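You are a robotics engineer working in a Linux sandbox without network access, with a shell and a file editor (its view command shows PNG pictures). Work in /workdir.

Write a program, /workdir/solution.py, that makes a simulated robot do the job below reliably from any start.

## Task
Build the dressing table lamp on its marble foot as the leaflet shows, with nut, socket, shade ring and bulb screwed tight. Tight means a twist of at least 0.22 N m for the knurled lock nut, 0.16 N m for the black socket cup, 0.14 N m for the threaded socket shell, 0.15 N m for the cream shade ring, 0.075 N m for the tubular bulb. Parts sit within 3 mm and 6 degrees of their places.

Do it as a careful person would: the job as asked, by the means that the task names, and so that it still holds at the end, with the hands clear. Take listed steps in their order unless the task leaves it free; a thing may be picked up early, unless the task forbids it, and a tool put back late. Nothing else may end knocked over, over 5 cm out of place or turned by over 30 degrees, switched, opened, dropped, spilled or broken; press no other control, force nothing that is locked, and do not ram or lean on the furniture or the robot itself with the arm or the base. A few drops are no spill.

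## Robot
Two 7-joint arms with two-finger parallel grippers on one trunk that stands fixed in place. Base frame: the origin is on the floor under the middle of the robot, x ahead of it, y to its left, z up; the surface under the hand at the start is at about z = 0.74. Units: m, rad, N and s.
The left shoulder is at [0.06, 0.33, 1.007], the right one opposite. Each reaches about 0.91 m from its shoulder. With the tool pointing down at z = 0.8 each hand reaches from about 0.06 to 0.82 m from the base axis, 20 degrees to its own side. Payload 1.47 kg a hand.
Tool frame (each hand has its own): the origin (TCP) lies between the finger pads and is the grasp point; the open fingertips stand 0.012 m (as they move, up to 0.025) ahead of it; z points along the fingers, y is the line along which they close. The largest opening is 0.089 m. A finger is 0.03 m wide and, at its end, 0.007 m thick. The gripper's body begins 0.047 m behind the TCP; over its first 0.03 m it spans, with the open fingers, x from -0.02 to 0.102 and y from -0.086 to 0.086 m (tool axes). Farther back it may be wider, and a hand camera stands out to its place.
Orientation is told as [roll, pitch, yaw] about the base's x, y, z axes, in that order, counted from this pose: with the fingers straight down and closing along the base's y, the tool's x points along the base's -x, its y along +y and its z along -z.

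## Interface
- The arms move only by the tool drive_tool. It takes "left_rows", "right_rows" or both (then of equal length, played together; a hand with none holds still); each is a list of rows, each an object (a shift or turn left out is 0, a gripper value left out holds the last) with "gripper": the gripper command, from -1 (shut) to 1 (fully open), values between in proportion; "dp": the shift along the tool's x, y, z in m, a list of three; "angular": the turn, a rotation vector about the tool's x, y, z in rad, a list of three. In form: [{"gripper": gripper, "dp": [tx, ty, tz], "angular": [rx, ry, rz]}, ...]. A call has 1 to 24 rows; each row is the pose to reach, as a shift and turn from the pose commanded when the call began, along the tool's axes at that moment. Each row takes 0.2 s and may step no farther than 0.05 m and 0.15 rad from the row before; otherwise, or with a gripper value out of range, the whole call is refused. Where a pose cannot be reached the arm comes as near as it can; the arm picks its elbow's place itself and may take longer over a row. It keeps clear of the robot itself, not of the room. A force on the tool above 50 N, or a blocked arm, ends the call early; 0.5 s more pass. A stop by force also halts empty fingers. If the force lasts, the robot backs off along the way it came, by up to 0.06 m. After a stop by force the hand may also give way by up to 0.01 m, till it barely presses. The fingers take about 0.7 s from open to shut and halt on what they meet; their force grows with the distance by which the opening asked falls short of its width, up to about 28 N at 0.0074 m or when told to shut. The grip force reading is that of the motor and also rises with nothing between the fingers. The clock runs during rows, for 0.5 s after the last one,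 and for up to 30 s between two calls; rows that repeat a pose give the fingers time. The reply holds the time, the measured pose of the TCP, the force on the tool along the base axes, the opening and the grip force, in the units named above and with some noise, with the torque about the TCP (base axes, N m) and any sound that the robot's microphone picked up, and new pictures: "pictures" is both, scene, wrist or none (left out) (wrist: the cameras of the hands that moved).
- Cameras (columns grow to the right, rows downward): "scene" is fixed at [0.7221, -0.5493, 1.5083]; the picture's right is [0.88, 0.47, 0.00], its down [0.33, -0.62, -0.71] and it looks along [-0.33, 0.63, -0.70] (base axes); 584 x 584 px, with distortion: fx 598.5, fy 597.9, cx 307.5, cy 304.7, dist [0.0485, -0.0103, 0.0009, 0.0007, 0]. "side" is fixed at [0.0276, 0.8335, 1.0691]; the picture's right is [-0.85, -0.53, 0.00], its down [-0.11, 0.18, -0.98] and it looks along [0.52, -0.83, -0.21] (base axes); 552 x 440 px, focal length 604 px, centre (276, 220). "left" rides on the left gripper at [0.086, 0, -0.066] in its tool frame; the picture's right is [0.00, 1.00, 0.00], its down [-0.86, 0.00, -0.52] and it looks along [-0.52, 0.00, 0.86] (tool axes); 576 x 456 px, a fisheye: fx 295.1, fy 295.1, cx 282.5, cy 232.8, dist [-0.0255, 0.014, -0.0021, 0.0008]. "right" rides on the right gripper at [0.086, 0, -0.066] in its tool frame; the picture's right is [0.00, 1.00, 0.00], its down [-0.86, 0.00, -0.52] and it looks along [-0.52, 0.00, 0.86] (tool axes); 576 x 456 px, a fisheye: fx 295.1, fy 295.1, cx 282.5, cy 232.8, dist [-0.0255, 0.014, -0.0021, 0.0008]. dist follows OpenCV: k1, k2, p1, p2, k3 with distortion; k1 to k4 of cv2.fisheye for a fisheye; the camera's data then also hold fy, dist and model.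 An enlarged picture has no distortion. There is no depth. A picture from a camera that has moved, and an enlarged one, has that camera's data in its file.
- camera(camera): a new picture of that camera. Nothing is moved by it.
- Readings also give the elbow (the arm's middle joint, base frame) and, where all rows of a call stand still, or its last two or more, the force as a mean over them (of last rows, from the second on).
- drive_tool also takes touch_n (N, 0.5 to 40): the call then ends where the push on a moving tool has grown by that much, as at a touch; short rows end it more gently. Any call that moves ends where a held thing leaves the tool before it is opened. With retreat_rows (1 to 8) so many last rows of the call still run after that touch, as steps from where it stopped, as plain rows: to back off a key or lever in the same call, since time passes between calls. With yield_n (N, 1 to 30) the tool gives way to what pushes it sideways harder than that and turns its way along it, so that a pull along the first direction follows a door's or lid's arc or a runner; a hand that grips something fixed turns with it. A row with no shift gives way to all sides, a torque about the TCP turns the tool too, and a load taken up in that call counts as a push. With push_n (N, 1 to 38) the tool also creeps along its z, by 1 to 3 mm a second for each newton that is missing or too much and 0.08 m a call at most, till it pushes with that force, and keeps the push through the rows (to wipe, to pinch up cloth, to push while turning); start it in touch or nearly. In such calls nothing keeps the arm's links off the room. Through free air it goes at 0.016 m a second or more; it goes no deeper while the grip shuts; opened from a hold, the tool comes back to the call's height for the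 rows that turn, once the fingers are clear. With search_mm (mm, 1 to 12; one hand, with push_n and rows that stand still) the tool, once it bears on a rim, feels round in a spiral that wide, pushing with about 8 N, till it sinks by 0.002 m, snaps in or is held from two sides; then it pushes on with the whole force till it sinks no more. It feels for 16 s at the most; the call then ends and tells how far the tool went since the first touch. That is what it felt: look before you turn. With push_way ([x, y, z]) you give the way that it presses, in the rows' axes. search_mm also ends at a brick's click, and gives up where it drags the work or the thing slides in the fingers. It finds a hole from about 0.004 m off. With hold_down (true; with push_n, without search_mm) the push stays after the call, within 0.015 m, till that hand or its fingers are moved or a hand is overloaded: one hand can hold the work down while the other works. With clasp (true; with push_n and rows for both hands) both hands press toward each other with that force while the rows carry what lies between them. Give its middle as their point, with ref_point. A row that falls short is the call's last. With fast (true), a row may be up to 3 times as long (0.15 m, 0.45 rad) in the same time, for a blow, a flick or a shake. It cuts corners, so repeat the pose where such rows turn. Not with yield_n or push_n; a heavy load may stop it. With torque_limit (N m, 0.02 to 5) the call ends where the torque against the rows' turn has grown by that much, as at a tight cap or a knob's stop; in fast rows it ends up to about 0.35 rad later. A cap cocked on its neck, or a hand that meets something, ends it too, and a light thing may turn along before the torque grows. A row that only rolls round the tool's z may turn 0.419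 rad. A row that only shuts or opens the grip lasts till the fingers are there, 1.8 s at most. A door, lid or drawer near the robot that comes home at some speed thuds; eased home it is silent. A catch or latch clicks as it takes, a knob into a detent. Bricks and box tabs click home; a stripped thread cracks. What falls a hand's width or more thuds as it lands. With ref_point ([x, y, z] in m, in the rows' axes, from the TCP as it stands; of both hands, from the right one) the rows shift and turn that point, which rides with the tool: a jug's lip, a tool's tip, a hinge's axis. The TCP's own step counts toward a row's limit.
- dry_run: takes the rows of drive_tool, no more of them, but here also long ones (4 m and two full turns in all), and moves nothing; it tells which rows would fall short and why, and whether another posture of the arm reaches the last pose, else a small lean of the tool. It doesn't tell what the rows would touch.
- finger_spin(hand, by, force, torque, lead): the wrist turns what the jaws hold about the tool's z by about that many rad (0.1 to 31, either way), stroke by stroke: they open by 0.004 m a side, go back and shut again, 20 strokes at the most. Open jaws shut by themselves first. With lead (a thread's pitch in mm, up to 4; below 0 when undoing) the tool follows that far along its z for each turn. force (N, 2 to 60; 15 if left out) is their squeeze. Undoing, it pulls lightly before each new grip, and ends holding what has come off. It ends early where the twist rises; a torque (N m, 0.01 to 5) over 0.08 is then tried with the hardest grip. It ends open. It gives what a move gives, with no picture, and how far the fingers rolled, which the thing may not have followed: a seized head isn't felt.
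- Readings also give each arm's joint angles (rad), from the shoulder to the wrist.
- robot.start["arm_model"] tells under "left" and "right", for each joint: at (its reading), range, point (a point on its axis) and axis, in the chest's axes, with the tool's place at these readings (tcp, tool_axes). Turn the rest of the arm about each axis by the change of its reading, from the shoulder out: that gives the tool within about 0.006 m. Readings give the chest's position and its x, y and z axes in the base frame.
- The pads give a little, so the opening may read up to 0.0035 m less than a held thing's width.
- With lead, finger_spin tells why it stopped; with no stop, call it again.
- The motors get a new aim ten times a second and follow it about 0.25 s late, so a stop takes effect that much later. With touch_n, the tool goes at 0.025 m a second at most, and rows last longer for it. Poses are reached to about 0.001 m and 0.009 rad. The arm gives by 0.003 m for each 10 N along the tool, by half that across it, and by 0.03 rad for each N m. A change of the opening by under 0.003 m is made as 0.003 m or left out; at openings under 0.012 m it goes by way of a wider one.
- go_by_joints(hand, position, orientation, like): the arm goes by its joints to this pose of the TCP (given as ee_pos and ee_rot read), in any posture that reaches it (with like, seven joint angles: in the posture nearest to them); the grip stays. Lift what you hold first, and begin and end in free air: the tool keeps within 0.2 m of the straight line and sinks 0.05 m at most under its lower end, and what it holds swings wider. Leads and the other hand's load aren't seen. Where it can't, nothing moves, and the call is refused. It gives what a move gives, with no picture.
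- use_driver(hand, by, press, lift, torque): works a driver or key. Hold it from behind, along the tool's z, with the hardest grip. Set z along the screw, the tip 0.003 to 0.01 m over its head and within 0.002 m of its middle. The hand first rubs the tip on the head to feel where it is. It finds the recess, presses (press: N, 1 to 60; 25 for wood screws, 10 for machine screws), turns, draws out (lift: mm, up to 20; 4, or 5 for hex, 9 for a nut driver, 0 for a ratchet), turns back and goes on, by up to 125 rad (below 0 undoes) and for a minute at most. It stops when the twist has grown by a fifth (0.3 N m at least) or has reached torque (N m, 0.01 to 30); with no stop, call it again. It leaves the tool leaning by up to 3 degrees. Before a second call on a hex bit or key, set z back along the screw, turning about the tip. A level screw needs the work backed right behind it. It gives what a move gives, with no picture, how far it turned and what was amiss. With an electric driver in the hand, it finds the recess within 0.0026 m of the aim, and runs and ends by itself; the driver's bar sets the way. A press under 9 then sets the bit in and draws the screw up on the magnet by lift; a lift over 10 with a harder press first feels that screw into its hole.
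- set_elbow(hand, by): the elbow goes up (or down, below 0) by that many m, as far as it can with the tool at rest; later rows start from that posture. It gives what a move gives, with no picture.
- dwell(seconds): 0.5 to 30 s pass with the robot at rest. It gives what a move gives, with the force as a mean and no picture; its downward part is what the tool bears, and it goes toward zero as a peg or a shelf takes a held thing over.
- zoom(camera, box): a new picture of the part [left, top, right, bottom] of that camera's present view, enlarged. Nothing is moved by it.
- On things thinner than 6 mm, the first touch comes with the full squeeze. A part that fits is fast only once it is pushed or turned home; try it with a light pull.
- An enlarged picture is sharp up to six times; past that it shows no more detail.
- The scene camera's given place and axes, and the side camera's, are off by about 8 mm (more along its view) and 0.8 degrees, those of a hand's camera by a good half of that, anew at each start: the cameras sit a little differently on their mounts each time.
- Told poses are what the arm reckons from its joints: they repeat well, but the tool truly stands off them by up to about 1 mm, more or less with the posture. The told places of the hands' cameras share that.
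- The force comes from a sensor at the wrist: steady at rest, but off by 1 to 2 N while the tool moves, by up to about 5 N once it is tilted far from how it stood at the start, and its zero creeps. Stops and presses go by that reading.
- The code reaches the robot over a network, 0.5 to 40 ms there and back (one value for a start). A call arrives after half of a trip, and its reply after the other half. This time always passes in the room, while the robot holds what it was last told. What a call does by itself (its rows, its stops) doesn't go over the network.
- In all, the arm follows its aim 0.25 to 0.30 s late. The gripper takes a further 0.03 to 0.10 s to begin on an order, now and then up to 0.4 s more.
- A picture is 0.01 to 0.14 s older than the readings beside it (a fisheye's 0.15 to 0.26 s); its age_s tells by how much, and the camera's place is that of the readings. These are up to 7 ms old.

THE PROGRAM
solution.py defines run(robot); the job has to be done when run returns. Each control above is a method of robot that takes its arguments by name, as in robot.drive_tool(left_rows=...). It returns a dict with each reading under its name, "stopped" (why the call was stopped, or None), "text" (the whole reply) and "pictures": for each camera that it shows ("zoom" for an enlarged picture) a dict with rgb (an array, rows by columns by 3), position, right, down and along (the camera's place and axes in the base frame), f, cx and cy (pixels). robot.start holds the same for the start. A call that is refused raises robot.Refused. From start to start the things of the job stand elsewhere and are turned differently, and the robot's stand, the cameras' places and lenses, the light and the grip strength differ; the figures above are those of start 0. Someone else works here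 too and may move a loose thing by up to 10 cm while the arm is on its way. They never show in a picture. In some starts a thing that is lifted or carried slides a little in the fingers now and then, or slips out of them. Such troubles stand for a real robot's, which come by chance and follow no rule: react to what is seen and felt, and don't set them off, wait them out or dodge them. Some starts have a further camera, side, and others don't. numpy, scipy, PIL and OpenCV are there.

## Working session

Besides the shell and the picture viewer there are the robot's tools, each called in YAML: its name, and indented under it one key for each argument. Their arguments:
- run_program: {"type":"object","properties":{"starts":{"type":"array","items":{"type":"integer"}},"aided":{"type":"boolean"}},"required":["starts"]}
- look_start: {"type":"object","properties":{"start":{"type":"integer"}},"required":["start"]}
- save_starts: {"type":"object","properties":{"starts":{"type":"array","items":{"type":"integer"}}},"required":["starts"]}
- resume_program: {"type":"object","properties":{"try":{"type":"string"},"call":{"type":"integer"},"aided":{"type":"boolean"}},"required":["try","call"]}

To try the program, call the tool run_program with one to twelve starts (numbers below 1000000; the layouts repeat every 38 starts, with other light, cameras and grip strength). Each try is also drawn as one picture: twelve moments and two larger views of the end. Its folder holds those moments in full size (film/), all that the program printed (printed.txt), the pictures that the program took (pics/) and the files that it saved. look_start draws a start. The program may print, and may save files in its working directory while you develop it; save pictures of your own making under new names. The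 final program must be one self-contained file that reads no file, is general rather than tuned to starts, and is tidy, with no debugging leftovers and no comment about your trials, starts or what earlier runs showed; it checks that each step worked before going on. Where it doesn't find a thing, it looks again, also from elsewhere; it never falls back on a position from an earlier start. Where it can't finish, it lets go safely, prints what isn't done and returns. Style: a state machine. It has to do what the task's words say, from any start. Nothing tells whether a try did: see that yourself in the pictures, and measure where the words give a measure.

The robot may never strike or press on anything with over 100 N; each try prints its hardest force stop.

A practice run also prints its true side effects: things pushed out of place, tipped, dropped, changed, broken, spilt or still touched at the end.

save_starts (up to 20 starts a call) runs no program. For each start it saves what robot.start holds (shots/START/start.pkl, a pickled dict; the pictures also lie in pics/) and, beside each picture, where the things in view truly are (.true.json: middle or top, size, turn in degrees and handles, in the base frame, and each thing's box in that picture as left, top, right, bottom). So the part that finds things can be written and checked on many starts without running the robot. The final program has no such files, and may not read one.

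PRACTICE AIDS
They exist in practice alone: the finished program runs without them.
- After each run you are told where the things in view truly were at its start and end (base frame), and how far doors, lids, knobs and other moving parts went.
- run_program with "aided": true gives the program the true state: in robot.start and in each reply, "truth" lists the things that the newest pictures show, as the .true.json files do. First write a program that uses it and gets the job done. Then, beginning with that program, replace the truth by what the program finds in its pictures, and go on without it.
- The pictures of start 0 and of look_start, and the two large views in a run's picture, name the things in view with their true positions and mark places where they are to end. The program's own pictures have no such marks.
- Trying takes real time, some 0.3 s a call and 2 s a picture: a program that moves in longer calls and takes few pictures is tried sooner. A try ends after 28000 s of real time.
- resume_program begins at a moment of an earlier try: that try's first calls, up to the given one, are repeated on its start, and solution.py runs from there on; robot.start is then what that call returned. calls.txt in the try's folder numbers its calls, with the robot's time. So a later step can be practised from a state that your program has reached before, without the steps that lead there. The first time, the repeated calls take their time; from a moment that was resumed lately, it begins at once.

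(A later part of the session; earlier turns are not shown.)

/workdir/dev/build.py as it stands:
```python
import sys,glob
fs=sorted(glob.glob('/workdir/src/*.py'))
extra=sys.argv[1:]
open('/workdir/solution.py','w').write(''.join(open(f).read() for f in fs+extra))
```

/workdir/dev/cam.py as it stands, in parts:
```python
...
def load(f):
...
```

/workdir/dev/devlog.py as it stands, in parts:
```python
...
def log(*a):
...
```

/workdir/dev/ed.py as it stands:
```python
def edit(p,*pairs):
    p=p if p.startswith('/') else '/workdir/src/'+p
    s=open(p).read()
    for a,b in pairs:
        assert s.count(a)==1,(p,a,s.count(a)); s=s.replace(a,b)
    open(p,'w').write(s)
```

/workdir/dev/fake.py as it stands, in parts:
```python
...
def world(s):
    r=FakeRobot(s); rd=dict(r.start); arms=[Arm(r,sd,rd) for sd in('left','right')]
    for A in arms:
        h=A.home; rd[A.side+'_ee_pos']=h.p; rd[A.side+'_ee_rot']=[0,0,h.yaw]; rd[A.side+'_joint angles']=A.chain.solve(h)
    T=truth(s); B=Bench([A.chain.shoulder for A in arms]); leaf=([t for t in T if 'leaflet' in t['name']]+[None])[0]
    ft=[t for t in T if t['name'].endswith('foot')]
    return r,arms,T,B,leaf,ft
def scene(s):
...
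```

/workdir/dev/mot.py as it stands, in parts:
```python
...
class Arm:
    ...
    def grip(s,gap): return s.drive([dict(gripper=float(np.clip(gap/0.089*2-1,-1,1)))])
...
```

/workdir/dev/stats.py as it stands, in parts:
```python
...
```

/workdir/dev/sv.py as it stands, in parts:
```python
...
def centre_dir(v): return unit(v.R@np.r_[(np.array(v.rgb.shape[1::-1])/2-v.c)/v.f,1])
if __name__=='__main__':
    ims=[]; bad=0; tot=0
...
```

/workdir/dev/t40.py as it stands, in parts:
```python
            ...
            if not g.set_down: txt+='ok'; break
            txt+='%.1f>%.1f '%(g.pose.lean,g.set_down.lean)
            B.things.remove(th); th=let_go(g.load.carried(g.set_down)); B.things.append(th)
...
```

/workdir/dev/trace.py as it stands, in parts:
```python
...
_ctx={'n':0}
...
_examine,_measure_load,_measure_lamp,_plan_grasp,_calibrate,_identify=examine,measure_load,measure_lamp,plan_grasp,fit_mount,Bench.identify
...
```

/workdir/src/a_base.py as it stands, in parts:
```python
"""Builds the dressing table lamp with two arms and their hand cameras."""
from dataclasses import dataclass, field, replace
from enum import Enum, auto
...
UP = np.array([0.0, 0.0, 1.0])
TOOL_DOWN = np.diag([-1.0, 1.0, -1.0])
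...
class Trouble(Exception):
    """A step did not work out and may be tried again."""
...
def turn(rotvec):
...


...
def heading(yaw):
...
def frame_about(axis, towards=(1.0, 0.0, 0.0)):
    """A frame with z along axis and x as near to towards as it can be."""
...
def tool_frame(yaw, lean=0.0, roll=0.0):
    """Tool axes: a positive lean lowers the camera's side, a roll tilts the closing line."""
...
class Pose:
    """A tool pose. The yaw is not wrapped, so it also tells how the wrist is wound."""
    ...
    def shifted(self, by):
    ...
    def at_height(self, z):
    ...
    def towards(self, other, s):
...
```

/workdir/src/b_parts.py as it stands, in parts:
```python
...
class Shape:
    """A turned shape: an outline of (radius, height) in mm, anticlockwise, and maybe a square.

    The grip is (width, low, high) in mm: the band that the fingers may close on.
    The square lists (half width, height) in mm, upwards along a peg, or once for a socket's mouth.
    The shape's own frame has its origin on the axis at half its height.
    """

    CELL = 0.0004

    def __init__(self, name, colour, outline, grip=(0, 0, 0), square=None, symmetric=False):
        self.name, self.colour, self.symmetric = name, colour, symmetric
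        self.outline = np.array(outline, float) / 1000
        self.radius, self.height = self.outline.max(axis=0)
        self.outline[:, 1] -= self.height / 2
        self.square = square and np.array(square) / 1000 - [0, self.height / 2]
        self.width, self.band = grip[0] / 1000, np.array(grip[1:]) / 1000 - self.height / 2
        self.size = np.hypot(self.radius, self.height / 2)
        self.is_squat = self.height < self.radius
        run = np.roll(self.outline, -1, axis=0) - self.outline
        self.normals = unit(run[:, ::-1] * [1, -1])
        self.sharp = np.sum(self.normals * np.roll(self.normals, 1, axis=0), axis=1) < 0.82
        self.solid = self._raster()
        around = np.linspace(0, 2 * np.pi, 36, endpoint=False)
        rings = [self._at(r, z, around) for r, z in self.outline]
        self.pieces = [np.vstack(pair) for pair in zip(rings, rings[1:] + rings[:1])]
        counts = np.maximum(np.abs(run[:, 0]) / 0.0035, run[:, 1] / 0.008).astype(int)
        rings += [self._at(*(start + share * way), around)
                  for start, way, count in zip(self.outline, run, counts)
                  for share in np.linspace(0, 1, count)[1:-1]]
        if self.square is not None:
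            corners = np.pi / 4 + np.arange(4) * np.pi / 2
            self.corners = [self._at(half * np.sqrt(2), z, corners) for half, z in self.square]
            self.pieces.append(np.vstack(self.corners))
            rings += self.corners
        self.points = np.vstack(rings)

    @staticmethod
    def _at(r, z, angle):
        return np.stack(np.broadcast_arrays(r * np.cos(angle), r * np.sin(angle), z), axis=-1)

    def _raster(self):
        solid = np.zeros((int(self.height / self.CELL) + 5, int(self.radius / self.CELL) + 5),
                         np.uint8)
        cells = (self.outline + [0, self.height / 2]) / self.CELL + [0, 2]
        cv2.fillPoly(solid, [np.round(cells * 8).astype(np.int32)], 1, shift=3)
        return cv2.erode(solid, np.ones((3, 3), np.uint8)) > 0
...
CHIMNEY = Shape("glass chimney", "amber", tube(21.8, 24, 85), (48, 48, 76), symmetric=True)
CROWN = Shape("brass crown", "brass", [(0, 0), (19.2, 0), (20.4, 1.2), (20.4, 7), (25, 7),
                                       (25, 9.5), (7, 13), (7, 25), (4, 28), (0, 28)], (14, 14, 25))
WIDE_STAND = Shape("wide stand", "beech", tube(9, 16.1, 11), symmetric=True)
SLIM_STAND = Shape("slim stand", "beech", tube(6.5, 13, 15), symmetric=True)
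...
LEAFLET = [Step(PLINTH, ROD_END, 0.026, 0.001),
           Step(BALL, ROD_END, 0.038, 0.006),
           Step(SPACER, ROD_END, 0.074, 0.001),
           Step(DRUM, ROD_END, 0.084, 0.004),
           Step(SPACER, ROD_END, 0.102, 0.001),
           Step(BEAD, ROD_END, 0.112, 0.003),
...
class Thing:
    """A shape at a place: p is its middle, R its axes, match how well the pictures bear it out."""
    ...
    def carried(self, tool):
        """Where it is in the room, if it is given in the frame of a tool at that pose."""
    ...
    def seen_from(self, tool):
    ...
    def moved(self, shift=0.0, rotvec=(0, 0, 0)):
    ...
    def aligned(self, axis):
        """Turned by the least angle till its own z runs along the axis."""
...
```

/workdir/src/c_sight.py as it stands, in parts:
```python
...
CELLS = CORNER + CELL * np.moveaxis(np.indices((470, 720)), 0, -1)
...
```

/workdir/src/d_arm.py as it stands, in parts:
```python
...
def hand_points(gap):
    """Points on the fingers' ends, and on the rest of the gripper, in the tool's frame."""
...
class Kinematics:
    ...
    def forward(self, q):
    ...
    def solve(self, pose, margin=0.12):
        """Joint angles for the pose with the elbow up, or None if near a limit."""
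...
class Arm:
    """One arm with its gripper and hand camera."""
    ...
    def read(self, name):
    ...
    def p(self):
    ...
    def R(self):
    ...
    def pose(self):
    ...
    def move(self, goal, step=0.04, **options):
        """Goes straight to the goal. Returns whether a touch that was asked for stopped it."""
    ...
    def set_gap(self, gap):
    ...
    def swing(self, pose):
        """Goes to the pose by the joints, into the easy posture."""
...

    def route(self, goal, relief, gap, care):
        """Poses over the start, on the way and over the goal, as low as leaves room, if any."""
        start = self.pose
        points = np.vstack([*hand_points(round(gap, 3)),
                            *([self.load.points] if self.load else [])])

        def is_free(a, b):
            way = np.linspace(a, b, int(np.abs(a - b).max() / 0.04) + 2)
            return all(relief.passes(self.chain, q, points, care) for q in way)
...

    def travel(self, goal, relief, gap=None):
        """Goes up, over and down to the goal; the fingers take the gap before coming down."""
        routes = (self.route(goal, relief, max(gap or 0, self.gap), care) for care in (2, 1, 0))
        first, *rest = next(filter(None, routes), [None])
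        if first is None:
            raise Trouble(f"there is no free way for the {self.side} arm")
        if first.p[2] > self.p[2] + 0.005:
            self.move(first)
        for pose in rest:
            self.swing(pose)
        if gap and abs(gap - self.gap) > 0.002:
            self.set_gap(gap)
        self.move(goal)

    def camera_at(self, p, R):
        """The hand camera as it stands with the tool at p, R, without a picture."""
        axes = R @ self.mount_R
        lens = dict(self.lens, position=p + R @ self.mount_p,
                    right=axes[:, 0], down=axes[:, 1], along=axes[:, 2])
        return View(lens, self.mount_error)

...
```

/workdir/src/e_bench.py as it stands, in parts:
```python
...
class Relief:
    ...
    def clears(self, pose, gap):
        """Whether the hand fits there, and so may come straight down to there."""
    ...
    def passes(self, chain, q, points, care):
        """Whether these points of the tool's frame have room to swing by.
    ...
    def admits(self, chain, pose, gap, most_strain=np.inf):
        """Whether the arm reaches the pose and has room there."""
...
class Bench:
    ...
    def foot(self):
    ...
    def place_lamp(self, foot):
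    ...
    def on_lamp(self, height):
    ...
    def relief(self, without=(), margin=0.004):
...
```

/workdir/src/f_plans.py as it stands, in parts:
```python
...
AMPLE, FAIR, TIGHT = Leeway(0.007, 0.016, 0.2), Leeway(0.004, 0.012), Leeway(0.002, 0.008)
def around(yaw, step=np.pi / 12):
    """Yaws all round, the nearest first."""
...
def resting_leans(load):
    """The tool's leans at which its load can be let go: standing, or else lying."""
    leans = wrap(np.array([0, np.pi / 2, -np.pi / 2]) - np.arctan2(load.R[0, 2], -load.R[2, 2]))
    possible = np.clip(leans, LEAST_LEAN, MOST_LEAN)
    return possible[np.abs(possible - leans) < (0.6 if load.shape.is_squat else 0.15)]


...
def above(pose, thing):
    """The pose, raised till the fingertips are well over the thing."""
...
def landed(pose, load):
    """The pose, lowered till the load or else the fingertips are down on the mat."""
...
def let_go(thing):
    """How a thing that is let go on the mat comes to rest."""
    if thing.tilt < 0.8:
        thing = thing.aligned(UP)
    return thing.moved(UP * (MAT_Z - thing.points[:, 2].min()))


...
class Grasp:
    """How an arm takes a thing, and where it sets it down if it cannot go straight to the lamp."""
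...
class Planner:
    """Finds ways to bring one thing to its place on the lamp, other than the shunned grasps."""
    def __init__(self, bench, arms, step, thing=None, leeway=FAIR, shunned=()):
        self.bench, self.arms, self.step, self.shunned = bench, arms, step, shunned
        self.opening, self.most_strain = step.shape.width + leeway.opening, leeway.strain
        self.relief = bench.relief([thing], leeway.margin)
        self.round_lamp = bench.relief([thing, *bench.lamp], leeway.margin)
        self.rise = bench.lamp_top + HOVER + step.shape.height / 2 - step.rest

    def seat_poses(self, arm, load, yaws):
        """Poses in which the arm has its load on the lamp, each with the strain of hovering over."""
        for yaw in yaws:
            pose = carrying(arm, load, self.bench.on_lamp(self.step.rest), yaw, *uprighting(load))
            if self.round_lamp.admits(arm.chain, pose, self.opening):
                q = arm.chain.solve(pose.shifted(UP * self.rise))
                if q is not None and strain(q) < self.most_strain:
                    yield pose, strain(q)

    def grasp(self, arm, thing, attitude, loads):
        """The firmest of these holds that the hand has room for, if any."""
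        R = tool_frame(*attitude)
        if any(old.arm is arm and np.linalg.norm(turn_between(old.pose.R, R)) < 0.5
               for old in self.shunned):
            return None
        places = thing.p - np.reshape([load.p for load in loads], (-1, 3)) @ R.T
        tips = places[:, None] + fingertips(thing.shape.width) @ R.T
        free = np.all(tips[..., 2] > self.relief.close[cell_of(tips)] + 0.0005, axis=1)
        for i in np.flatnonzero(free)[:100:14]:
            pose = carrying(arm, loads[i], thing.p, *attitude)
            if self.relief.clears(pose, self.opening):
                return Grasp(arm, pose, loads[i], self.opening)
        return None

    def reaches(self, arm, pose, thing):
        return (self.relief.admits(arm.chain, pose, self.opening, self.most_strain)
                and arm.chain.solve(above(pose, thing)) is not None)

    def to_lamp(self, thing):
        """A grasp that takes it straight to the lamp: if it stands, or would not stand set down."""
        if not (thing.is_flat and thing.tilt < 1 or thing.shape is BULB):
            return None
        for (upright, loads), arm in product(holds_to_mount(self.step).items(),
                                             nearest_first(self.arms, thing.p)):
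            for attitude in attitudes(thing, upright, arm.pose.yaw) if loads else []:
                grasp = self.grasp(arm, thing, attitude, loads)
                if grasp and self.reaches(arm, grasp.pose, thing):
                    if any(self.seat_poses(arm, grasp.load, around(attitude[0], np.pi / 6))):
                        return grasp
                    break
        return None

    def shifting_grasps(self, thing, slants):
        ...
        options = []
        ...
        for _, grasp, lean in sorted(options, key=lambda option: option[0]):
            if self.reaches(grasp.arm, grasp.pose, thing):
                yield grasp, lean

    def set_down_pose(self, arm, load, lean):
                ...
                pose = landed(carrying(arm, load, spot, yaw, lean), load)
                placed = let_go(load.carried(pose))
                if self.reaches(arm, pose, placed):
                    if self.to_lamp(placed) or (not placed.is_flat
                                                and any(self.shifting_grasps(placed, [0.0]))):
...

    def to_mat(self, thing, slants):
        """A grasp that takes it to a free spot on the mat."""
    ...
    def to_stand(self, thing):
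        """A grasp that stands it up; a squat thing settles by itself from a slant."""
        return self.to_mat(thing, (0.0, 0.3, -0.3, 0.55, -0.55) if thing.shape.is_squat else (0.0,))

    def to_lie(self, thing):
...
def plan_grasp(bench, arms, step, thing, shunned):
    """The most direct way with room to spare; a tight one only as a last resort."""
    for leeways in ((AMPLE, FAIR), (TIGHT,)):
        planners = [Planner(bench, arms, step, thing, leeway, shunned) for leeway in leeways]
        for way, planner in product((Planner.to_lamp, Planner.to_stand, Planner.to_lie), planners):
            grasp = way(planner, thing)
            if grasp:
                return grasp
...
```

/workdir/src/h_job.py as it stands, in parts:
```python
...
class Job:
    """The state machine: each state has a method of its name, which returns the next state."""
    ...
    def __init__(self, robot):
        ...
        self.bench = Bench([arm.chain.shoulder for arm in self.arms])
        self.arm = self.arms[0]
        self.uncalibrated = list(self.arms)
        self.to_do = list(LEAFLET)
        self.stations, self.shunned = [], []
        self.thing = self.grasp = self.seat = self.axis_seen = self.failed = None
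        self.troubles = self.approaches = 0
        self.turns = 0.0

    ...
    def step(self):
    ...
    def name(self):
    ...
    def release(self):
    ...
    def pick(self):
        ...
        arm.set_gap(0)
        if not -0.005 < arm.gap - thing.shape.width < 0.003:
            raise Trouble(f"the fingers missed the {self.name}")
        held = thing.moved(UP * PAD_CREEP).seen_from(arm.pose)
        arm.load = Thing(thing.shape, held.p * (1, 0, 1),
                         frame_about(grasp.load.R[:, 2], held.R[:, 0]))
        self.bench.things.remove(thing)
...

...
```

```bash
cd /workdir/dev; cat S.py | head -30; cat > t41.py <<'EOF'
# offline walk through all travels of the job; reports route trouble
from fake import *
import S as _S
def put(A,pose):
    q=A.chain.solve(pose)
    A.readings[A.side+'_ee_pos']=pose.p; A.readings[A.side+'_ee_rot']=Rotation.from_matrix(pose.R@TOOL_DOWN).as_euler('xyz')
    if q is not None: A.readings[A.side+'_joint angles']=q
    A.commanded=pose
Arm.move=lambda A,goal,step=0,**k: put(A,goal)
Arm.swing=lambda A,pose: put(A,pose)
Arm.set_gap=lambda A,g: A.readings.__setitem__(A.side+'_finger_gap',g)
_route=Arm.route; notes=[]
def route(A,goal,relief,gap,care):
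    t0=time.time(); r=_route(A,goal,relief,gap,care); dt=time.time()-t0
    if r is not None and (care<2 or len(r)>2) or dt>3: notes.append('%s c%d n%s %.0fs'%(what,care,r and len(r),dt))
    return r
Arm.route=route
def go(J,arm,pose,gap,w):
    global what; what=w
    try: J.go(arm,pose,gap)
    except Trouble as e:
        notes.append('%s FAIL'%w); J.arm=arm; put(arm,pose)
def walk(s,jit=None):
    arms,B=scene(s); J=Job.__new__(Job); J.arms=arms; J.bench=B; J.arm=arms[0]
    for st in LEAFLET:
        c=[t for t in B.things if t.shape is st.shape]; nm=st.shape.name.split()[-1]
        if not c: B.lamp.append(Thing(st.shape,B.on_lamp(st.home))); continue
        th=c[0]
        if jit: B.things.remove(th); th=jit(B,th); B.things.append(th)
        for k in range(4):
            g=plan_grasp(B,arms,st,th,[])
            if g is None: notes.append(nm+' NOPLAN t%d %s'%(np.degrees(th.tilt),np.round(th.p,2))); B.things.remove(th); break
            A=g.arm; go(J,A,above(g.pose,th),g.opening,nm+'.app'); A.set_gap(st.shape.width); A.load=g.load; B.things.remove(th)
            if g.set_down:
                pl=g.load.carried(g.set_down); go(J,A,above(g.set_down,pl),None,nm+'.down'); th=let_go(pl); B.things.append(th); A.load=None; A.set_gap(g.opening); continue
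            P=Planner(B,arms,st,leeway=TIGHT); w=A.pose.yaw
            seats=list(P.seat_poses(A,A.load,around(w)))
            if not seats: notes.append(nm+' NOSEAT'); A.load=None; break
            seat,_=min(seats,key=lambda seat:abs(seat[0].yaw-w)+10*seat[1])
            go(J,A,seat.shifted(UP*P.rise),None,nm+'.lamp'); A.load=None; A.set_gap(g.opening); break
        B.lamp.append(Thing(st.shape,B.on_lamp(st.home)))
        put(J.arm,J.arm.pose.at_height(max(J.arm.p[2],B.lamp_top+.045)))
    go(J,J.arm,J.arm.home,None,'park')
if __name__=='__main__':
    for s in map(int,sys.argv[1:]):
        notes.clear(); t0=time.time(); walk(s); print(s,'%.0fs'%(time.time()-t0),'; '.join(notes),flush=True)
EOF
export OMP_NUM_THREADS=1; (timeout 560 python3 t41.py $(seq 0 18) > /tmp/a.txt &  timeout 560 python3 t41.py $(seq 19 37) > /tmp/b.txt; wait); cat /tmp/a.txt /tmp/b.txt
```

```text
"""loads src pieces into one namespace for offline tests"""
import glob,pickle,time,sys
for _f in sorted(glob.glob('/workdir/src/*.py')): exec(compile(open(_f).read(),_f,'exec'))
np.set_printoptions(precision=4,suppress=True,linewidth=160)
from cam import load
from stats import truth
SH={'plinth':PLINTH,'ball':BALL,'spacer':SPACER,'drum':DRUM,'bead':BEAD,'nut':NUT,'cup':CUP,'core':CORE,'shell':SHELL,'dish':DISH,'ring':RING,'bulb':BULB,'chimney':CHIMNEY,'crown':CROWN,'foot':FOOT}
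def from_truth(t,az=0):
    R=turn(UP*np.radians(t['yaw']))
    if t['tilt']: R=turn(heading(az)*np.radians(t['tilt']))@R
    return Thing(SH[t['name'].split()[-1]],np.array(t['centre'],float),R)
def draw(view,things,size=None,crop=None,gain=1.0,label=None):
    im=np.clip(255*(view.rgb/255.)**(1/gain),0,255).astype(np.uint8); o=np.zeros(2); k=1.0
    if crop is not None:
        c=view.project(things[0].p if not isinstance(crop,tuple) else crop[0]); r=crop if not isinstance(crop,tuple) else crop[1]
        h=r*view.f[0]/np.linalg.norm((things[0].p if not isinstance(crop,tuple) else crop[0])-view.p)*1.1; k=size/(2*h); o=c-h
        im=cv2.warpAffine(im,np.array([[k,0,-o[0]*k],[0,k,-o[1]*k]]),(size,size))
    elif size: k=size/im.shape[1]; im=cv2.resize(im,None,fx=k,fy=k,interpolation=cv2.INTER_AREA)
    for t in things:
        X,_,out=t.edges(view,0.002)
        for u,b in zip((view.project(X)-o)*k,out):
            if np.abs(u).max()<5000: cv2.circle(im,tuple(np.round(u*16).astype(int).tolist()),12,(255,0,0) if b else (0,255,0),-1,cv2.LINE_AA,4)
    if label: cv2.putText(im,label,(2,13),cv2.FONT_HERSHEY_SIMPLEX,0.45,(255,0,255),1,cv2.LINE_AA)
    return im
def tile(ims,n,out='/workdir/dev/m1.png'):
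    ims=list(ims); h=max(i.shape[0] for i in ims); w=max(i.shape[1] for i in ims)
    ims=[np.pad(i,((0,h-i.shape[0]),(0,w-i.shape[1]),(0,0))) for i in ims]
    while len(ims)%n: ims.append(ims[0]*0)
    cv2.imwrite(out,np.vstack([np.hstack(ims[i:i+n]) for i in range(0,len(ims),n)])[...,::-1])
def V(p,e=np.zeros(6)):
0 37s 
1 24s crown.lamp c2 n3 0s
2 11s 
3 7s 
4 8s 
5 25s 
6 14s 
7 11s 
8 10s 
9 7s crown.lamp FAIL
10 9s 
11 8s 
12 11s 
13 9s 
14 10s 
15 8s 
16 12s crown.down c2 n3 0s
17 9s 
18 10s 
19 32s 
20 23s 
21 8s 
22 28s 
23 9s 
24 11s 
25 9s crown.lamp FAIL
26 12s 
27 13s 
28 10s 
29 7s 
30 15s 
31 12s 
32 10s 
33 10s 
34 10s 
35 9s 
36 10s 
37 8s crown.lamp FAIL
```

```bash
cd /workdir/dev; cat > /tmp/e1.py <<'EOF'
import sys; sys.path.insert(0,'/workdir/dev')
from ed import edit
s=open('/workdir/src/d_arm.py').read()
a=s.index('    def route(self, goal'); b=s.index('    def travel(self')
new='''    def at_ease(self, pose, reach=0.45, aside=0.0):
        """The pose at that distance from the shoulder, tool down and wrist unwound."""
        bearing = self.chain.bearing(pose.p) + aside
        return Pose(self.chain.shoulder + reach * heading(bearing), bearing + np.pi)

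    def waypoints(self, pose):
        """Poses round about this one, by way of which the arm may get to it or away from it."""
        for reach, aside, height in product((0.36, 0.5), np.linspace(-0.8, 0.8, 5), (1.0, 1.18)):
            easy = self.at_ease(pose, reach, aside)
            halfway = replace(pose, yaw=pose.yaw + aside).towards(easy, 0.4)
            yield replace(halfway, p=np.r_[easy.p[:2], height])

    def route(self, goal, relief, gap, care):
        """Poses over the start, on the way and over the goal, as low as leaves room, if any."""
        start = self.pose
        points = np.vstack([*hand_points(round(gap, 3)),
                            *([self.load.points] if self.load else [])])

        def is_free(a, b):
            way = np.linspace(a, b, int(np.abs(a - b).max() / 0.04) + 2)
            return all(relief.passes(self.chain, q, points, care) for q in way)

        def postures(poses):
            solved = ((pose, self.chain.solve(pose)) for pose in poses)
            return [(pose, q) for pose, q in solved if q is not None and is_free(q, q)]

        def over(pose):
            return postures(pose.shifted(UP * rise) for rise in np.arange(0, 0.36, 0.025))

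        def joined(ends, vias):
            for via, q in vias:
                end = next((pose for pose, at in ends if is_free(at, q)), None)
                if end:
                    yield end, via, q

        ways_out = (over(start.towards(self.at_ease(start), share)) for share in (0, 0.1, 0.25))
        first, last = next(filter(None, ways_out), []), over(goal)
        if not first or not last:
            return None
        drift = self.read("joint angles") - first[0][1]
        if np.abs(drift).max() > 0.5:
            first = [(pose, q + drift) for pose, q in first]
        pairs = sorted(product(first, last), key=lambda pair: (
            max(pair[0][0].p[2], pair[1][0].p[2]), -min(pair[0][0].p[2], pair[1][0].p[2])))
        for (a, qa), (b, qb) in pairs:
            if is_free(qa, qb):
                return [a, b]
        vias = postures([*self.waypoints(start), *self.waypoints(goal)])
        detours = product(joined(first, vias), joined(last, vias))
        for (a, out, qa), (b, back, qb) in sorted(detours, key=lambda way: np.abs(
                np.diff([first[0][1], way[0][2], way[1][2], last[0][1]], axis=0)).sum()):
            if is_free(qa, qb):
                return [a, out, b] if out is back else [a, out, back, b]
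        return None

'''
open('/workdir/src/d_arm.py','w').write(s[:a]+new+s[b:])
EOF
python3 /tmp/e1.py; cat > t42.py <<'EOF'
from t41 import *
arms,B=scene(28)
d=pickle.load(open(sorted(glob.glob('/workdir/runs/022_start28/v*_examine.pkl'))[-1],'rb'))
ch=[t for t in B.things if t.shape is CHIMNEY][0]
B.things=[t for t in B.things if t.shape is CROWN]
for st in LEAFLET[:-2]: B.lamp.append(Thing(st.shape,B.on_lamp(st.home)))
dd=(CELLS-[0.801,-0.197])@turn(UP*np.radians(-88))[:2,:2]; B.bulky=np.all(np.abs(dd)<[0.21,0.097],axis=2)
A=[a for a in arms if a.side=='right'][0]
pose=Pose(np.array([0.6334,-0.1763,0.7764]),6.1267,.5495,.3084); A.load=Thing(CHIMNEY,np.array([.651,-.1728,.764]),frame_about(np.array([-1.,0,0]))).seen_from(pose)
put(A,pose.at_height(.8409)); A.set_gap(.0468)
down=Pose(np.array([0.3428,0.101,0.8088]),4.1316,-1.); goal=above(down,A.load.carried(down))
for care in (2,1,0):
    t0=time.time(); r=_route(A,goal,B.relief(),.0468,care) if 0 else Arm.route.__globals__['_route'](A,goal,B.relief(),.0468,care); print(care,time.time()-t0,r and [(x.p,x.attitude) for x in r])
EOF
export OMP_NUM_THREADS=1; sed -i 's/^what=.*//' t41.py; python3 t42.py; python3 t41.py 1 9 25 37 16
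```

```text
2 1.2302815914154053 None
1 1.789459466934204 [(array([ 0.6334, -0.1763,  1.1159]), array([6.1267, 0.5495, 0.3084])), (array([ 0.5509, -0.2356,  1.    ]), array([ 3.3316, -0.6   ,  0.    ])), (array([0.3428, 0.101 , 1.0521]), array([ 4.1316, -1.    ,  0.    ]))]
0 1.0238556861877441 [(array([ 0.6334, -0.1763,  1.1159]), array([6.1267, 0.5495, 0.3084])), (array([ 0.5509, -0.2356,  1.    ]), array([ 3.3316, -0.6   ,  0.    ])), (array([0.3428, 0.101 , 1.0521]), array([ 4.1316, -1.    ,  0.    ]))]
1 51s crown.lamp c2 n3 1s
9 8s crown.lamp c2 n3 1s
25 10s crown.lamp c2 n3 1s
37 8s crown.lamp c2 n3 1s
16 15s crown.down c2 n3 1s
```

```bash
cd /workdir/dev; cat >> t42.py <<'EOF'
pts=np.vstack([*hand_points(0.047),A.load.points]); rel=B.relief()
for a,b in zip(r,r[1:]):
    qa,qb=A.chain.solve(a),A.chain.solve(b); print(qa,qb)
    for q in np.linspace(qa,qb,9):
        p,R,_,_=A.chain.forward(q); X=p+pts@R.T; print(p,X[:,2].min().round(3),[rel.passes(A.chain,q,pts,c) for c in (2,1,0)])
EOF
export OMP_NUM_THREADS=1; python3 t42.py | tail -20
```

```text
[ 0.2413 -0.0446 -0.0012  1.9193  0.1445  0.6551 -2.9194] [ 0.1899 -0.2544  0.      2.4671  0.0002  0.3289 -0.0002]
[ 0.6334 -0.1763  1.1159] 1.08 [True, True, True]
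[ 0.6257 -0.1849  1.1015] 1.06 [True, True, True]
[ 0.6172 -0.1932  1.087 ] 1.039 [True, True, True]
[ 0.608  -0.2011  1.0725] 1.018 [True, True, True]
[ 0.598  -0.2088  1.058 ] 0.997 [True, True, True]
[ 0.5873 -0.2161  1.0435] 0.977 [True, True, True]
[ 0.5759 -0.223   1.029 ] 0.96 [True, True, True]
[ 0.5637 -0.2295  1.0145] 0.945 [True, True, True]
[ 0.5509 -0.2356  1.    ] 0.93 [True, True, True]
[ 0.1899 -0.2544  0.      2.4671  0.0002  0.3289 -0.0002] [ 0.9904 -0.2919 -0.0004  2.6275  0.0003 -0.194  -0.0004]
[ 0.5509 -0.2356  1.    ] 0.93 [True, True, True]
[ 0.543  -0.1859  1.0053] 0.936 [True, True, True]
[ 0.5295 -0.137   1.011 ] 0.943 [True, True, True]
[ 0.5105 -0.0897  1.0171] 0.95 [True, True, True]
[ 0.4861 -0.0446  1.0235] 0.957 [True, True, True]
[ 0.4568 -0.0025  1.0302] 0.965 [True, True, True]
[0.4228 0.0362 1.0373] 0.974 [True, True, True]
[0.3846 0.0709 1.0446] 0.983 [True, True, True]
[0.3428 0.101  1.0521] 0.992 [True, True, True]
```

```bash
cd /workdir/dev; cat > /tmp/e2.py <<'EOF'
import sys; sys.path.insert(0,'/workdir/dev')
from ed import edit
edit('d_arm.py',('''        drift = self.read("joint angles") - first[0][1]
        if np.abs(drift).max() > 0.5:
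            first = [(pose, q + drift) for pose, q in first]
''','''        easy = self.chain.solve(first[0][0].at_height(start.p[2]))
        drift = self.read("joint angles") - (first[0][1] if easy is None else easy)
        if np.abs(drift).max() > 0.5:
            first = [(pose, q + drift) for pose, q in first]
'''))
EOF
python3 /tmp/e2.py; export OMP_NUM_THREADS=1; python3 t42.py | head -3; cat ed.py
```

```text
2 0.14667725563049316 [(array([ 0.6334, -0.1763,  1.0909]), array([6.1267, 0.5495, 0.3084])), (array([0.3428, 0.101 , 1.0771]), array([ 4.1316, -1.    ,  0.    ]))]
1 0.1447145938873291 [(array([ 0.6334, -0.1763,  1.0909]), array([6.1267, 0.5495, 0.3084])), (array([0.3428, 0.101 , 1.0771]), array([ 4.1316, -1.    ,  0.    ]))]
0 0.1206979751586914 [(array([ 0.6334, -0.1763,  1.0909]), array([6.1267, 0.5495, 0.3084])), (array([0.3428, 0.101 , 1.0771]), array([ 4.1316, -1.    ,  0.    ]))]
def edit(p,*pairs):
    p=p if p.startswith('/') else '/workdir/src/'+p
    s=open(p).read()
    for a,b in pairs:
        assert s.count(a)==1,(p,a,s.count(a)); s=s.replace(a,b)
    open(p,'w').write(s)
```

```bash
cd /workdir/dev; cat > /tmp/e3.py <<'EOF'
import sys; sys.path.insert(0,'/workdir/dev')
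from ed import edit
s=open('/workdir/src/d_arm.py').read()
a=s.index('    def at_ease(self'); b=s.index('    def camera_at(self')
new='''    def travel(self, goal, relief, gap=None):
        """Goes up, over and down to the goal; the fingers take the gap before coming down."""
        start = self.pose
        if (np.linalg.norm((goal.p - start.p)[:2]) > 0.01
                or np.abs(goal.attitude - start.attitude).max() > 0.1):
            routers = (Router(self, relief, max(gap or 0, self.gap), care) for care in (2, 1, 0))
            first, *rest = next(filter(None, (router.route(goal) for router in routers)), [None])
            if first is None:
                raise Trouble(f"there is no free way for the {self.side} arm")
            if first.p[2] > self.p[2] + 0.005:
                self.move(first)
            for pose in rest:
                self.swing(pose)
        if gap and abs(gap - self.gap) > 0.002:
            self.set_gap(gap)
        self.move(goal)

'''
s=s[:a]+new+s[b:]+'''

class Router:
    """Finds an arm's way over the relief, with the fingers at that gap and that much care."""

    def __init__(self, arm, relief, gap, care):
        self.chain, self.relief, self.care = arm.chain, relief, care
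        self.start, self.joints = arm.pose, arm.read("joint angles")
        self.points = np.vstack([*hand_points(round(gap, 3)),
                                 *([arm.load.points] if arm.load else [])])

    def is_free(self, a, b):
        way = np.linspace(a, b, int(np.abs(a - b).max() / 0.04) + 2)
        return all(self.relief.passes(self.chain, q, self.points, self.care) for q in way)

    def at_ease(self, pose, reach=0.45, aside=0.0):
        """A pose in that one's direction from the shoulder, tool down and wrist unwound."""
        bearing = self.chain.bearing(pose.p) + aside
        return Pose(self.chain.shoulder + reach * heading(bearing), bearing + np.pi)

    def solved(self, poses):
        pairs = ((pose, self.chain.solve(pose)) for pose in poses)
        return [(pose, q) for pose, q in pairs if q is not None]

    def free(self, postures):
        return [(pose, q) for pose, q in postures if self.is_free(q, q)]

    def over(self, pose):
        return self.solved(pose.shifted(UP * rise) for rise in np.arange(0, 0.36, 0.025))

    def ways_out(self):
        """Postures over the start, drawn towards ease if need be, with the elbow as it stands."""
        for share in (0, 0.1, 0.25):
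            column = self.over(self.start.towards(self.at_ease(self.start), share))
            drift = self.joints - column[0][1] if column else 0
            column = self.free((pose, q + drift * (np.abs(drift).max() > 0.5)) for pose, q in column)
            if column:
                return column
        return []

    def waypoints(self, pose):
        """Poses round about this one, by way of which the arm may get to it or away from it."""
        for reach, aside, height in product((0.36, 0.5), np.linspace(-0.8, 0.8, 5), (1.0, 1.18)):
            easy = self.at_ease(pose, reach, aside)
            between = replace(pose, yaw=pose.yaw + aside).towards(easy, 0.4)
            yield replace(between, p=np.r_[easy.p[:2], height])

    def joined(self, ends, vias):
        for via, q in vias:
            end = next((pose for pose, at in ends if self.is_free(at, q)), None)
            if end:
                yield end, via, q

    def route(self, goal):
        """Poses over the start, on the way and over the goal, as low as leaves room, if any."""
        first, last = self.ways_out(), self.free(self.over(goal))
        if not first or not last:
            return None
        for (a, qa), (b, qb) in sorted(product(first, last), key=lambda pair: (
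                max(pair[0][0].p[2], pair[1][0].p[2]), -min(pair[0][0].p[2], pair[1][0].p[2]))):
            if self.is_free(qa, qb):
                return [a, b]

        def length(detour):
            return np.abs(np.diff([self.joints, detour[0][2], detour[1][2], last[0][1]], 1, 0)).sum()

        vias = self.free(self.solved([*self.waypoints(self.start), *self.waypoints(goal)]))
        detours = product(self.joined(first, vias), self.joined(last, vias))
        for (a, out, qa), (b, back, qb) in sorted(detours, key=length):
            if self.is_free(qa, qb):
                return [a, out, b] if out is back else [a, out, back, b]
        return None
'''
open('/workdir/src/d_arm.py','w').write(s)

edit('a_base.py',('from dataclasses','from copy import copy\nfrom dataclasses'))
edit('b_parts.py',
('''    The shape's own frame has its origin on the axis at half its height.
''','''    The shape's own frame has its origin on the axis at half its height.
    Let go at a slant of up to settles (rad), it drops onto its base by itself.
'''),
('''        self.width, self.band = grip[0] / 1000, np.array(grip[1:]) / 1000 - self.height / 2
''','''        self.kind, self.regripped = self, None
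        self._set_grip(grip, 0.55 if self.height < self.radius else 0.0)
'''),
('''        self.is_squat = self.height < self.radius
''',''),
('''    @staticmethod
    def _at(''','''    def _set_grip(self, grip, settles):
        self.width, self.band = grip[0] / 1000, np.array(grip[1:]) / 1000 - self.height / 2
        self.settles = settles

    def add_grip(self, grip, settles=0.0):
        """Gives it a twin with another band, by which to take it when it lies upside down."""
        self.regripped = copy(self)
        self.regripped._set_grip(grip, settles)

    @staticmethod
    def _at('''),
('''WIDE_STAND = ''','''SHELL.add_grip((32, 0, 10))
CROWN.add_grip((50, 7, 9.5), settles=1.2)
WIDE_STAND = '''))
edit('f_plans.py',
('(0.6 if load.shape.is_squat else 0.15)','max(load.shape.settles + 0.05, 0.15)'),
('''    if thing.tilt < 0.8:
        thing = thing.aligned(UP)
    return thing.moved(''','''    if thing.tilt < max(thing.shape.settles + 0.15, 0.8):
        thing = thing.aligned(UP)
    return replace(thing, shape=thing.shape.kind).moved('''),
('''        self.opening, self.most_strain = step.shape.width + leeway.opening, leeway.strain
''','''        self.spare, self.most_strain = leeway.opening, leeway.strain
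'''),
('self.round_lamp.admits(arm.chain, pose, self.opening)','self.round_lamp.admits(arm.chain, pose, load.shape.width + self.spare)'),
('''        R = tool_frame(*attitude)
        if any(old''','''        R, opening = tool_frame(*attitude), thing.shape.width + self.spare
        if any(old'''),
('''            if self.relief.clears(pose, self.opening):
                return Grasp(arm, pose, loads[i], self.opening)''','''            if self.relief.clears(pose, opening):
                return Grasp(arm, pose, loads[i], opening)'''),
('''    def reaches(self, arm, pose, thing):
        return (self.relief.admits(arm.chain, pose, self.opening, self.most_strain)
                and arm.chain.solve(above(pose, thing)) is not None)''','''    def reaches(self, arm, pose, load):
        return (self.relief.admits(arm.chain, pose, load.shape.width + self.spare, self.most_strain)
                and arm.chain.solve(above(pose, load.carried(pose))) is not None)'''),
('if grasp and self.reaches(arm, grasp.pose, thing):','if grasp and self.reaches(arm, grasp.pose, grasp.load):'),
('if self.reaches(grasp.arm, grasp.pose, thing):','if self.reaches(grasp.arm, grasp.pose, grasp.load):'),
('''                placed = let_go(load.carried(pose))
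                if self.reaches(arm, pose, placed):
''','''                if self.reaches(arm, pose, load):
                    placed = let_go(load.carried(pose))
'''),
('''        """A grasp that stands it up; a squat thing settles by itself from a slant."""
        return self.to_mat(thing, (0.0, 0.3, -0.3, 0.55, -0.55) if thing.shape.is_squat else (0.0,))
''','''        """A grasp that stands it up, or leaves it at a slant from which it settles."""
        return self.to_mat(thing, np.unique(thing.shape.settles * np.array([-1, -0.6, 0, 0.6, 1])))
'''),
('''    for leeways in ((AMPLE, FAIR), (TIGHT,)):
        planners = [Planner(bench, arms, step, thing, leeway, shunned) for leeway in leeways]
        for way, planner in product((Planner.to_lamp, Planner.to_stand, Planner.to_lie), planners):
            grasp = way(planner, thing)
''','''    ways, grips = (Planner.to_lamp, Planner.to_stand, Planner.to_lie), [thing]
    if thing.tilt > 2 and thing.shape.regripped:
        grips.append(replace(thing, shape=thing.shape.regripped))
    for leeways in ((AMPLE, FAIR), (TIGHT,)):
        planners = [Planner(bench, arms, step, thing, leeway, shunned) for leeway in leeways]
        for way, gripped, planner in product(ways, grips, planners):
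            grasp = way(planner, gripped)
'''))
edit('h_job.py',
('if not -0.005 < arm.gap - thing.shape.width < 0.003:','if not -0.005 < arm.gap - grasp.load.shape.width < 0.003:'),
('''        arm.load = Thing(thing.shape, held.p * (1, 0, 1),
''','''        arm.load = Thing(grasp.load.shape, held.p * (1, 0, 1),
'''),
('''        arm = self.arm
        if arm.is_holding:
            arm.move(landed(arm.pose, arm.load).shifted(-UP * 0.014), 0.004, touch_n=4)
        self.release()
''','''        arm = self.arm
        if arm.is_holding:
            arm.move(landed(arm.pose, arm.load).shifted(-UP * 0.014), 0.004, touch_n=4)
            self.bench.things.append(arm.load.carried(arm.pose))
        self.release()
'''))
EOF
python3 /tmp/e3.py; python3 - <<'EOF'
s=open('/workdir/dev/t41.py').read()
a=s.index('_route=Arm.route'); b=s.index('def go(')
s=s[:a]+'''_route=Router.route; notes=[]; what=''
def route(R,goal):
    t0=time.time(); r=_route(R,goal); dt=time.time()-t0
    if r is not None and (R.care<2 or len(r)>2) or dt>3: notes.append('%s c%d n%s %.0fs'%(what,R.care,r and len(r),dt))
    return r
Router.route=route
'''+s[b:]
s=s.replace('A.set_gap(st.shape.width)','A.set_gap(g.load.shape.width)')
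open('/workdir/dev/t41.py','w').write(s)
EOF
export OMP_NUM_THREADS=1; sed -i "s/txt+='%.1f>%.1f '%(g.pose.lean,g.set_down.lean)/txt+='%.1f>%.1f t%d f%.1f '%(g.pose.lean,g.set_down.lean,np.degrees(g.load.carried(g.set_down).tilt),1000*firmness(g.load))/" t40.py; (python3 t40.py 1 crown shell & python3 t40.py 2 crown; wait)
```

```text
9 crown 139 0.6>-1.1 t41 f8.8 ok 12s | 0.6>-1.1 t41 f8.8 ok 0s | -1.2>0.5 t41 f6.9 ok 1s
9 shell 180 0.6>-1.0 t90 f8.7 0.4>-1.2 t0 f8.6 ok 12s | -1.1>0.5 t90 f8.8 -1.0>0.5 t0 f5.4 ok 1s | 0.4>-1.2 t90 f8.7 0.4>-1.2 t0 f8.6 ok 1s
9 shell 96 0.6>-1.1 t0 f8.6 ok 0s | 0.5>-1.2 t0 f8.3 ok 0s | 0.6>-1.1 t0 f7.8 ok 0s
9 crown 180 -1.1>0.5 t90 f8.8 0.5>-1.1 t0 f5.7 ok 8s | -1.1>0.5 t90 f8.8 0.4>-1.2 t0 f5.8 ok 1s | 0.6>-1.0 t90 f8.8 0.4>-1.2 t0 f5.8 ok 1s
29 crown 139 -1.2>0.5 t41 f6.9 ok 0s | 0.6>-1.1 t41 f8.8 ok 0s | 0.6>-1.1 t41 f8.8 ok 1s
29 crown 180 0.6>-1.0 t90 f8.8 0.4>-1.2 t0 f5.8 ok 1s | 0.4>-1.2 t90 f8.8 0.4>-1.2 t0 f5.8 ok 1s | 0.6>-1.0 t90 f8.8 0.4>-1.2 t0 f5.8 ok 1s
9 crown 139 0.6>-1.1 t41 f8.8 ok 12s | -1.2>0.5 t41 f5.2 ok 1s | 0.5>-1.2 t41 f6.1 ok 0s
9 crown 180 0.4>-1.2 t90 f8.8 0.4>-1.2 t0 f5.8 ok 8s | 0.6>-1.0 t90 f8.8 0.4>-1.2 t0 f5.8 ok 1s | -1.1>0.5 t90 f8.8 0.5>-1.1 t0 f5.7 ok 1s
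29 shell 180 0.4>-1.2 t90 f8.7 0.4>-1.2 t0 f8.6 ok 1s | 0.4>-1.2 t90 f8.6 0.5>-1.1 t0 f8.6 ok 1s | 0.4>-1.2 t90 f8.7 0.5>-1.1 t0 f8.6 ok 1s
29 shell 96 0.6>-1.1 t0 f7.8 ok 0s | 0.6>-1.1 t0 f7.8 ok 0s | 0.5>-1.2 t0 f2.3 ok 1s
29 crown 139 0.6>-1.1 t41 f8.8 ok 0s | 0.5>-1.2 t41 f8.8 ok 1s | 0.5>-1.2 t41 f6.1 ok 0s
29 crown 180 0.4>-1.2 t90 f8.8 -1.1>0.5 t0 f5.6 ok 1s | 0.6>-1.0 t90 f8.8 0.4>-1.2 t0 f5.8 ok 1s | 0.6>-1.0 t90 f8.8 0.4>-1.2 t0 f5.8 ok 1s
```

```bash
cd /workdir/dev; cat > faults.py <<'EOF'


# ---- dev only: fault injection, to practise the recoveries
_f={'seen':set()}
def _rng(job):
    if 'rng' not in _f:
        r=_f['rng']=np.random.default_rng(int(_ctx['robot'].start['pictures']['scene']['rgb'].sum()))
        _f['drop']={i for i in range(15) if r.random()<(0.9 if i==14 else 0.2)}
        _f['lamp']=r.integers(1,15) if r.random()<0.4 else None
        _f['cross']=r.choice([6,7,9,11,12]) if r.random()<0.5 else None
        log('FAULTS',sorted(_f['drop']),_f['lamp'],_f['cross'])
    return _f['rng']
_align=Job.align
def _align2(self):
    r=_rng(self); i=15-len(self.to_do); arm=self.arm
    if i in _f['drop']:
        _f['drop'].remove(i); log('FAULT drop',self.name)
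        try: arm.move(arm.pose.shifted(UP*r.uniform(0.0,0.09)))
        except Trouble: pass
        load,arm.load=arm.load,None; arm.set_gap(arm.gap+0.005); arm.load=load; arm.set_gap(0)
    if i==_f['lamp']:
        _f['lamp']=None; by=heading(r.uniform(0,6.28))*r.uniform(0.02,0.07); log('FAULT lamp',by)
        self.bench.place_lamp(self.bench.foot.moved(by))
    return _align(self)
Job.align=_align2
_screw=Job.screw
def _screw2(self):
    if 15-len(self.to_do)==_f.get('cross'):
        _f['cross']=None; log('FAULT cross'); arm=self.arm; real=arm.spin
        def spin(**k):
            del arm.spin; return dict(real(**dict(k,by=4.0)),stopped='the twist at the wrist rose to the torque asked for')
        arm.spin=spin
    return _screw(self)
Job.screw=_screw2
EOF
cat devlog.py; export OMP_NUM_THREADS=1; (timeout 560 python3 t41.py $(seq 0 18) > /tmp/a.txt &  timeout 560 python3 t41.py $(seq 19 37) > /tmp/b.txt; wait); cat /tmp/a.txt /tmp/b.txt | awk 'NF>2'; cat /tmp/a.txt /tmp/b.txt | wc -l
```

```text
"""Dev-only wrapper: logs every call to log.txt."""
import time, numpy as np
class Logged:
    def __init__(s,robot): s._r=robot; s.start=robot.start; s.Refused=robot.Refused; s.n=0; s.t=time.time(); s.truth=robot.start.get('truth')
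    def __getattr__(s,name):
        def f(**kw):
            t=time.time(); cpu=t-s.t; s.n+=1
            try: r=getattr(s._r,name)(**kw)
            except s.Refused as e:
                log(s.n,name,'REFUSED',e); s.n-=1; raise
            s.t=time.time()
            if r.get('truth'): s.truth=r['truth']
            h=kw.get('hand') or kw.get('camera') or ('left' if 'left_rows' in kw else 'right')
            ex=[l for l in r['text'].split('\n') if not l.startswith(('left_','right_','chest','time_s','stopped','stops so','left joints','right joints','taken')) and 'times; it' not in l]
            k={a:b for a,b in kw.items() if not a.endswith('rows') and a not in('hand','position','orientation','like','camera','box')}
            st=(r['stopped'] or '').replace('the force on the tool changed by as much as was asked','TOUCH').split('; the commanded')[0]
            with open('log.txt','a') as f:
                print(s.n,'t%s'%r.get('time_s',''),'%.1f+%.1f'%(cpu,s.t-t),name,h[0],k or '',*([str(r.get(h+'_'+q)).replace(' ','') for q in('ee_pos','ee_rot','contact_force','finger_gap','joint angles')] if name not in('zoom','camera') else []),st,ex or '',file=f)
            return r
        return f
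def log(*a):
    with open('log.txt','a') as f: print('#',*[np.round(x,4) if isinstance(x,(np.ndarray,float)) else x for x in a],file=f)
def conv(x):
    if hasattr(x,'told_R'): return dict(rgb=x.rgb,position=x.told_p,right=x.told_R[:,0],down=x.told_R[:,1],along=x.told_R[:,2],f=x.f[0],fy=x.f[1],cx=x.c[0],cy=x.c[1],**({'model':'fisheye','dist':x.fisheye} if x.fisheye is not None else {}))
    if isinstance(x,(list,tuple)): return [conv(y) for y in x]
    if isinstance(x,dict): return {k:conv(y) for k,y in x.items()}
    return x
1 27s crown.lamp c2 n3 1s
9 8s crown.lamp c2 n3 1s
16 14s crown.down c2 n3 1s
25 9s crown.lamp c2 n3 1s
37 8s crown.lamp c2 n3 1s
38
```

```bash
cd /workdir; python3 dev/build.py dev/trace.py dev/faults.py; python3 -c "import ast;ast.parse(open('solution.py').read())"
```

```text
(no output)
```

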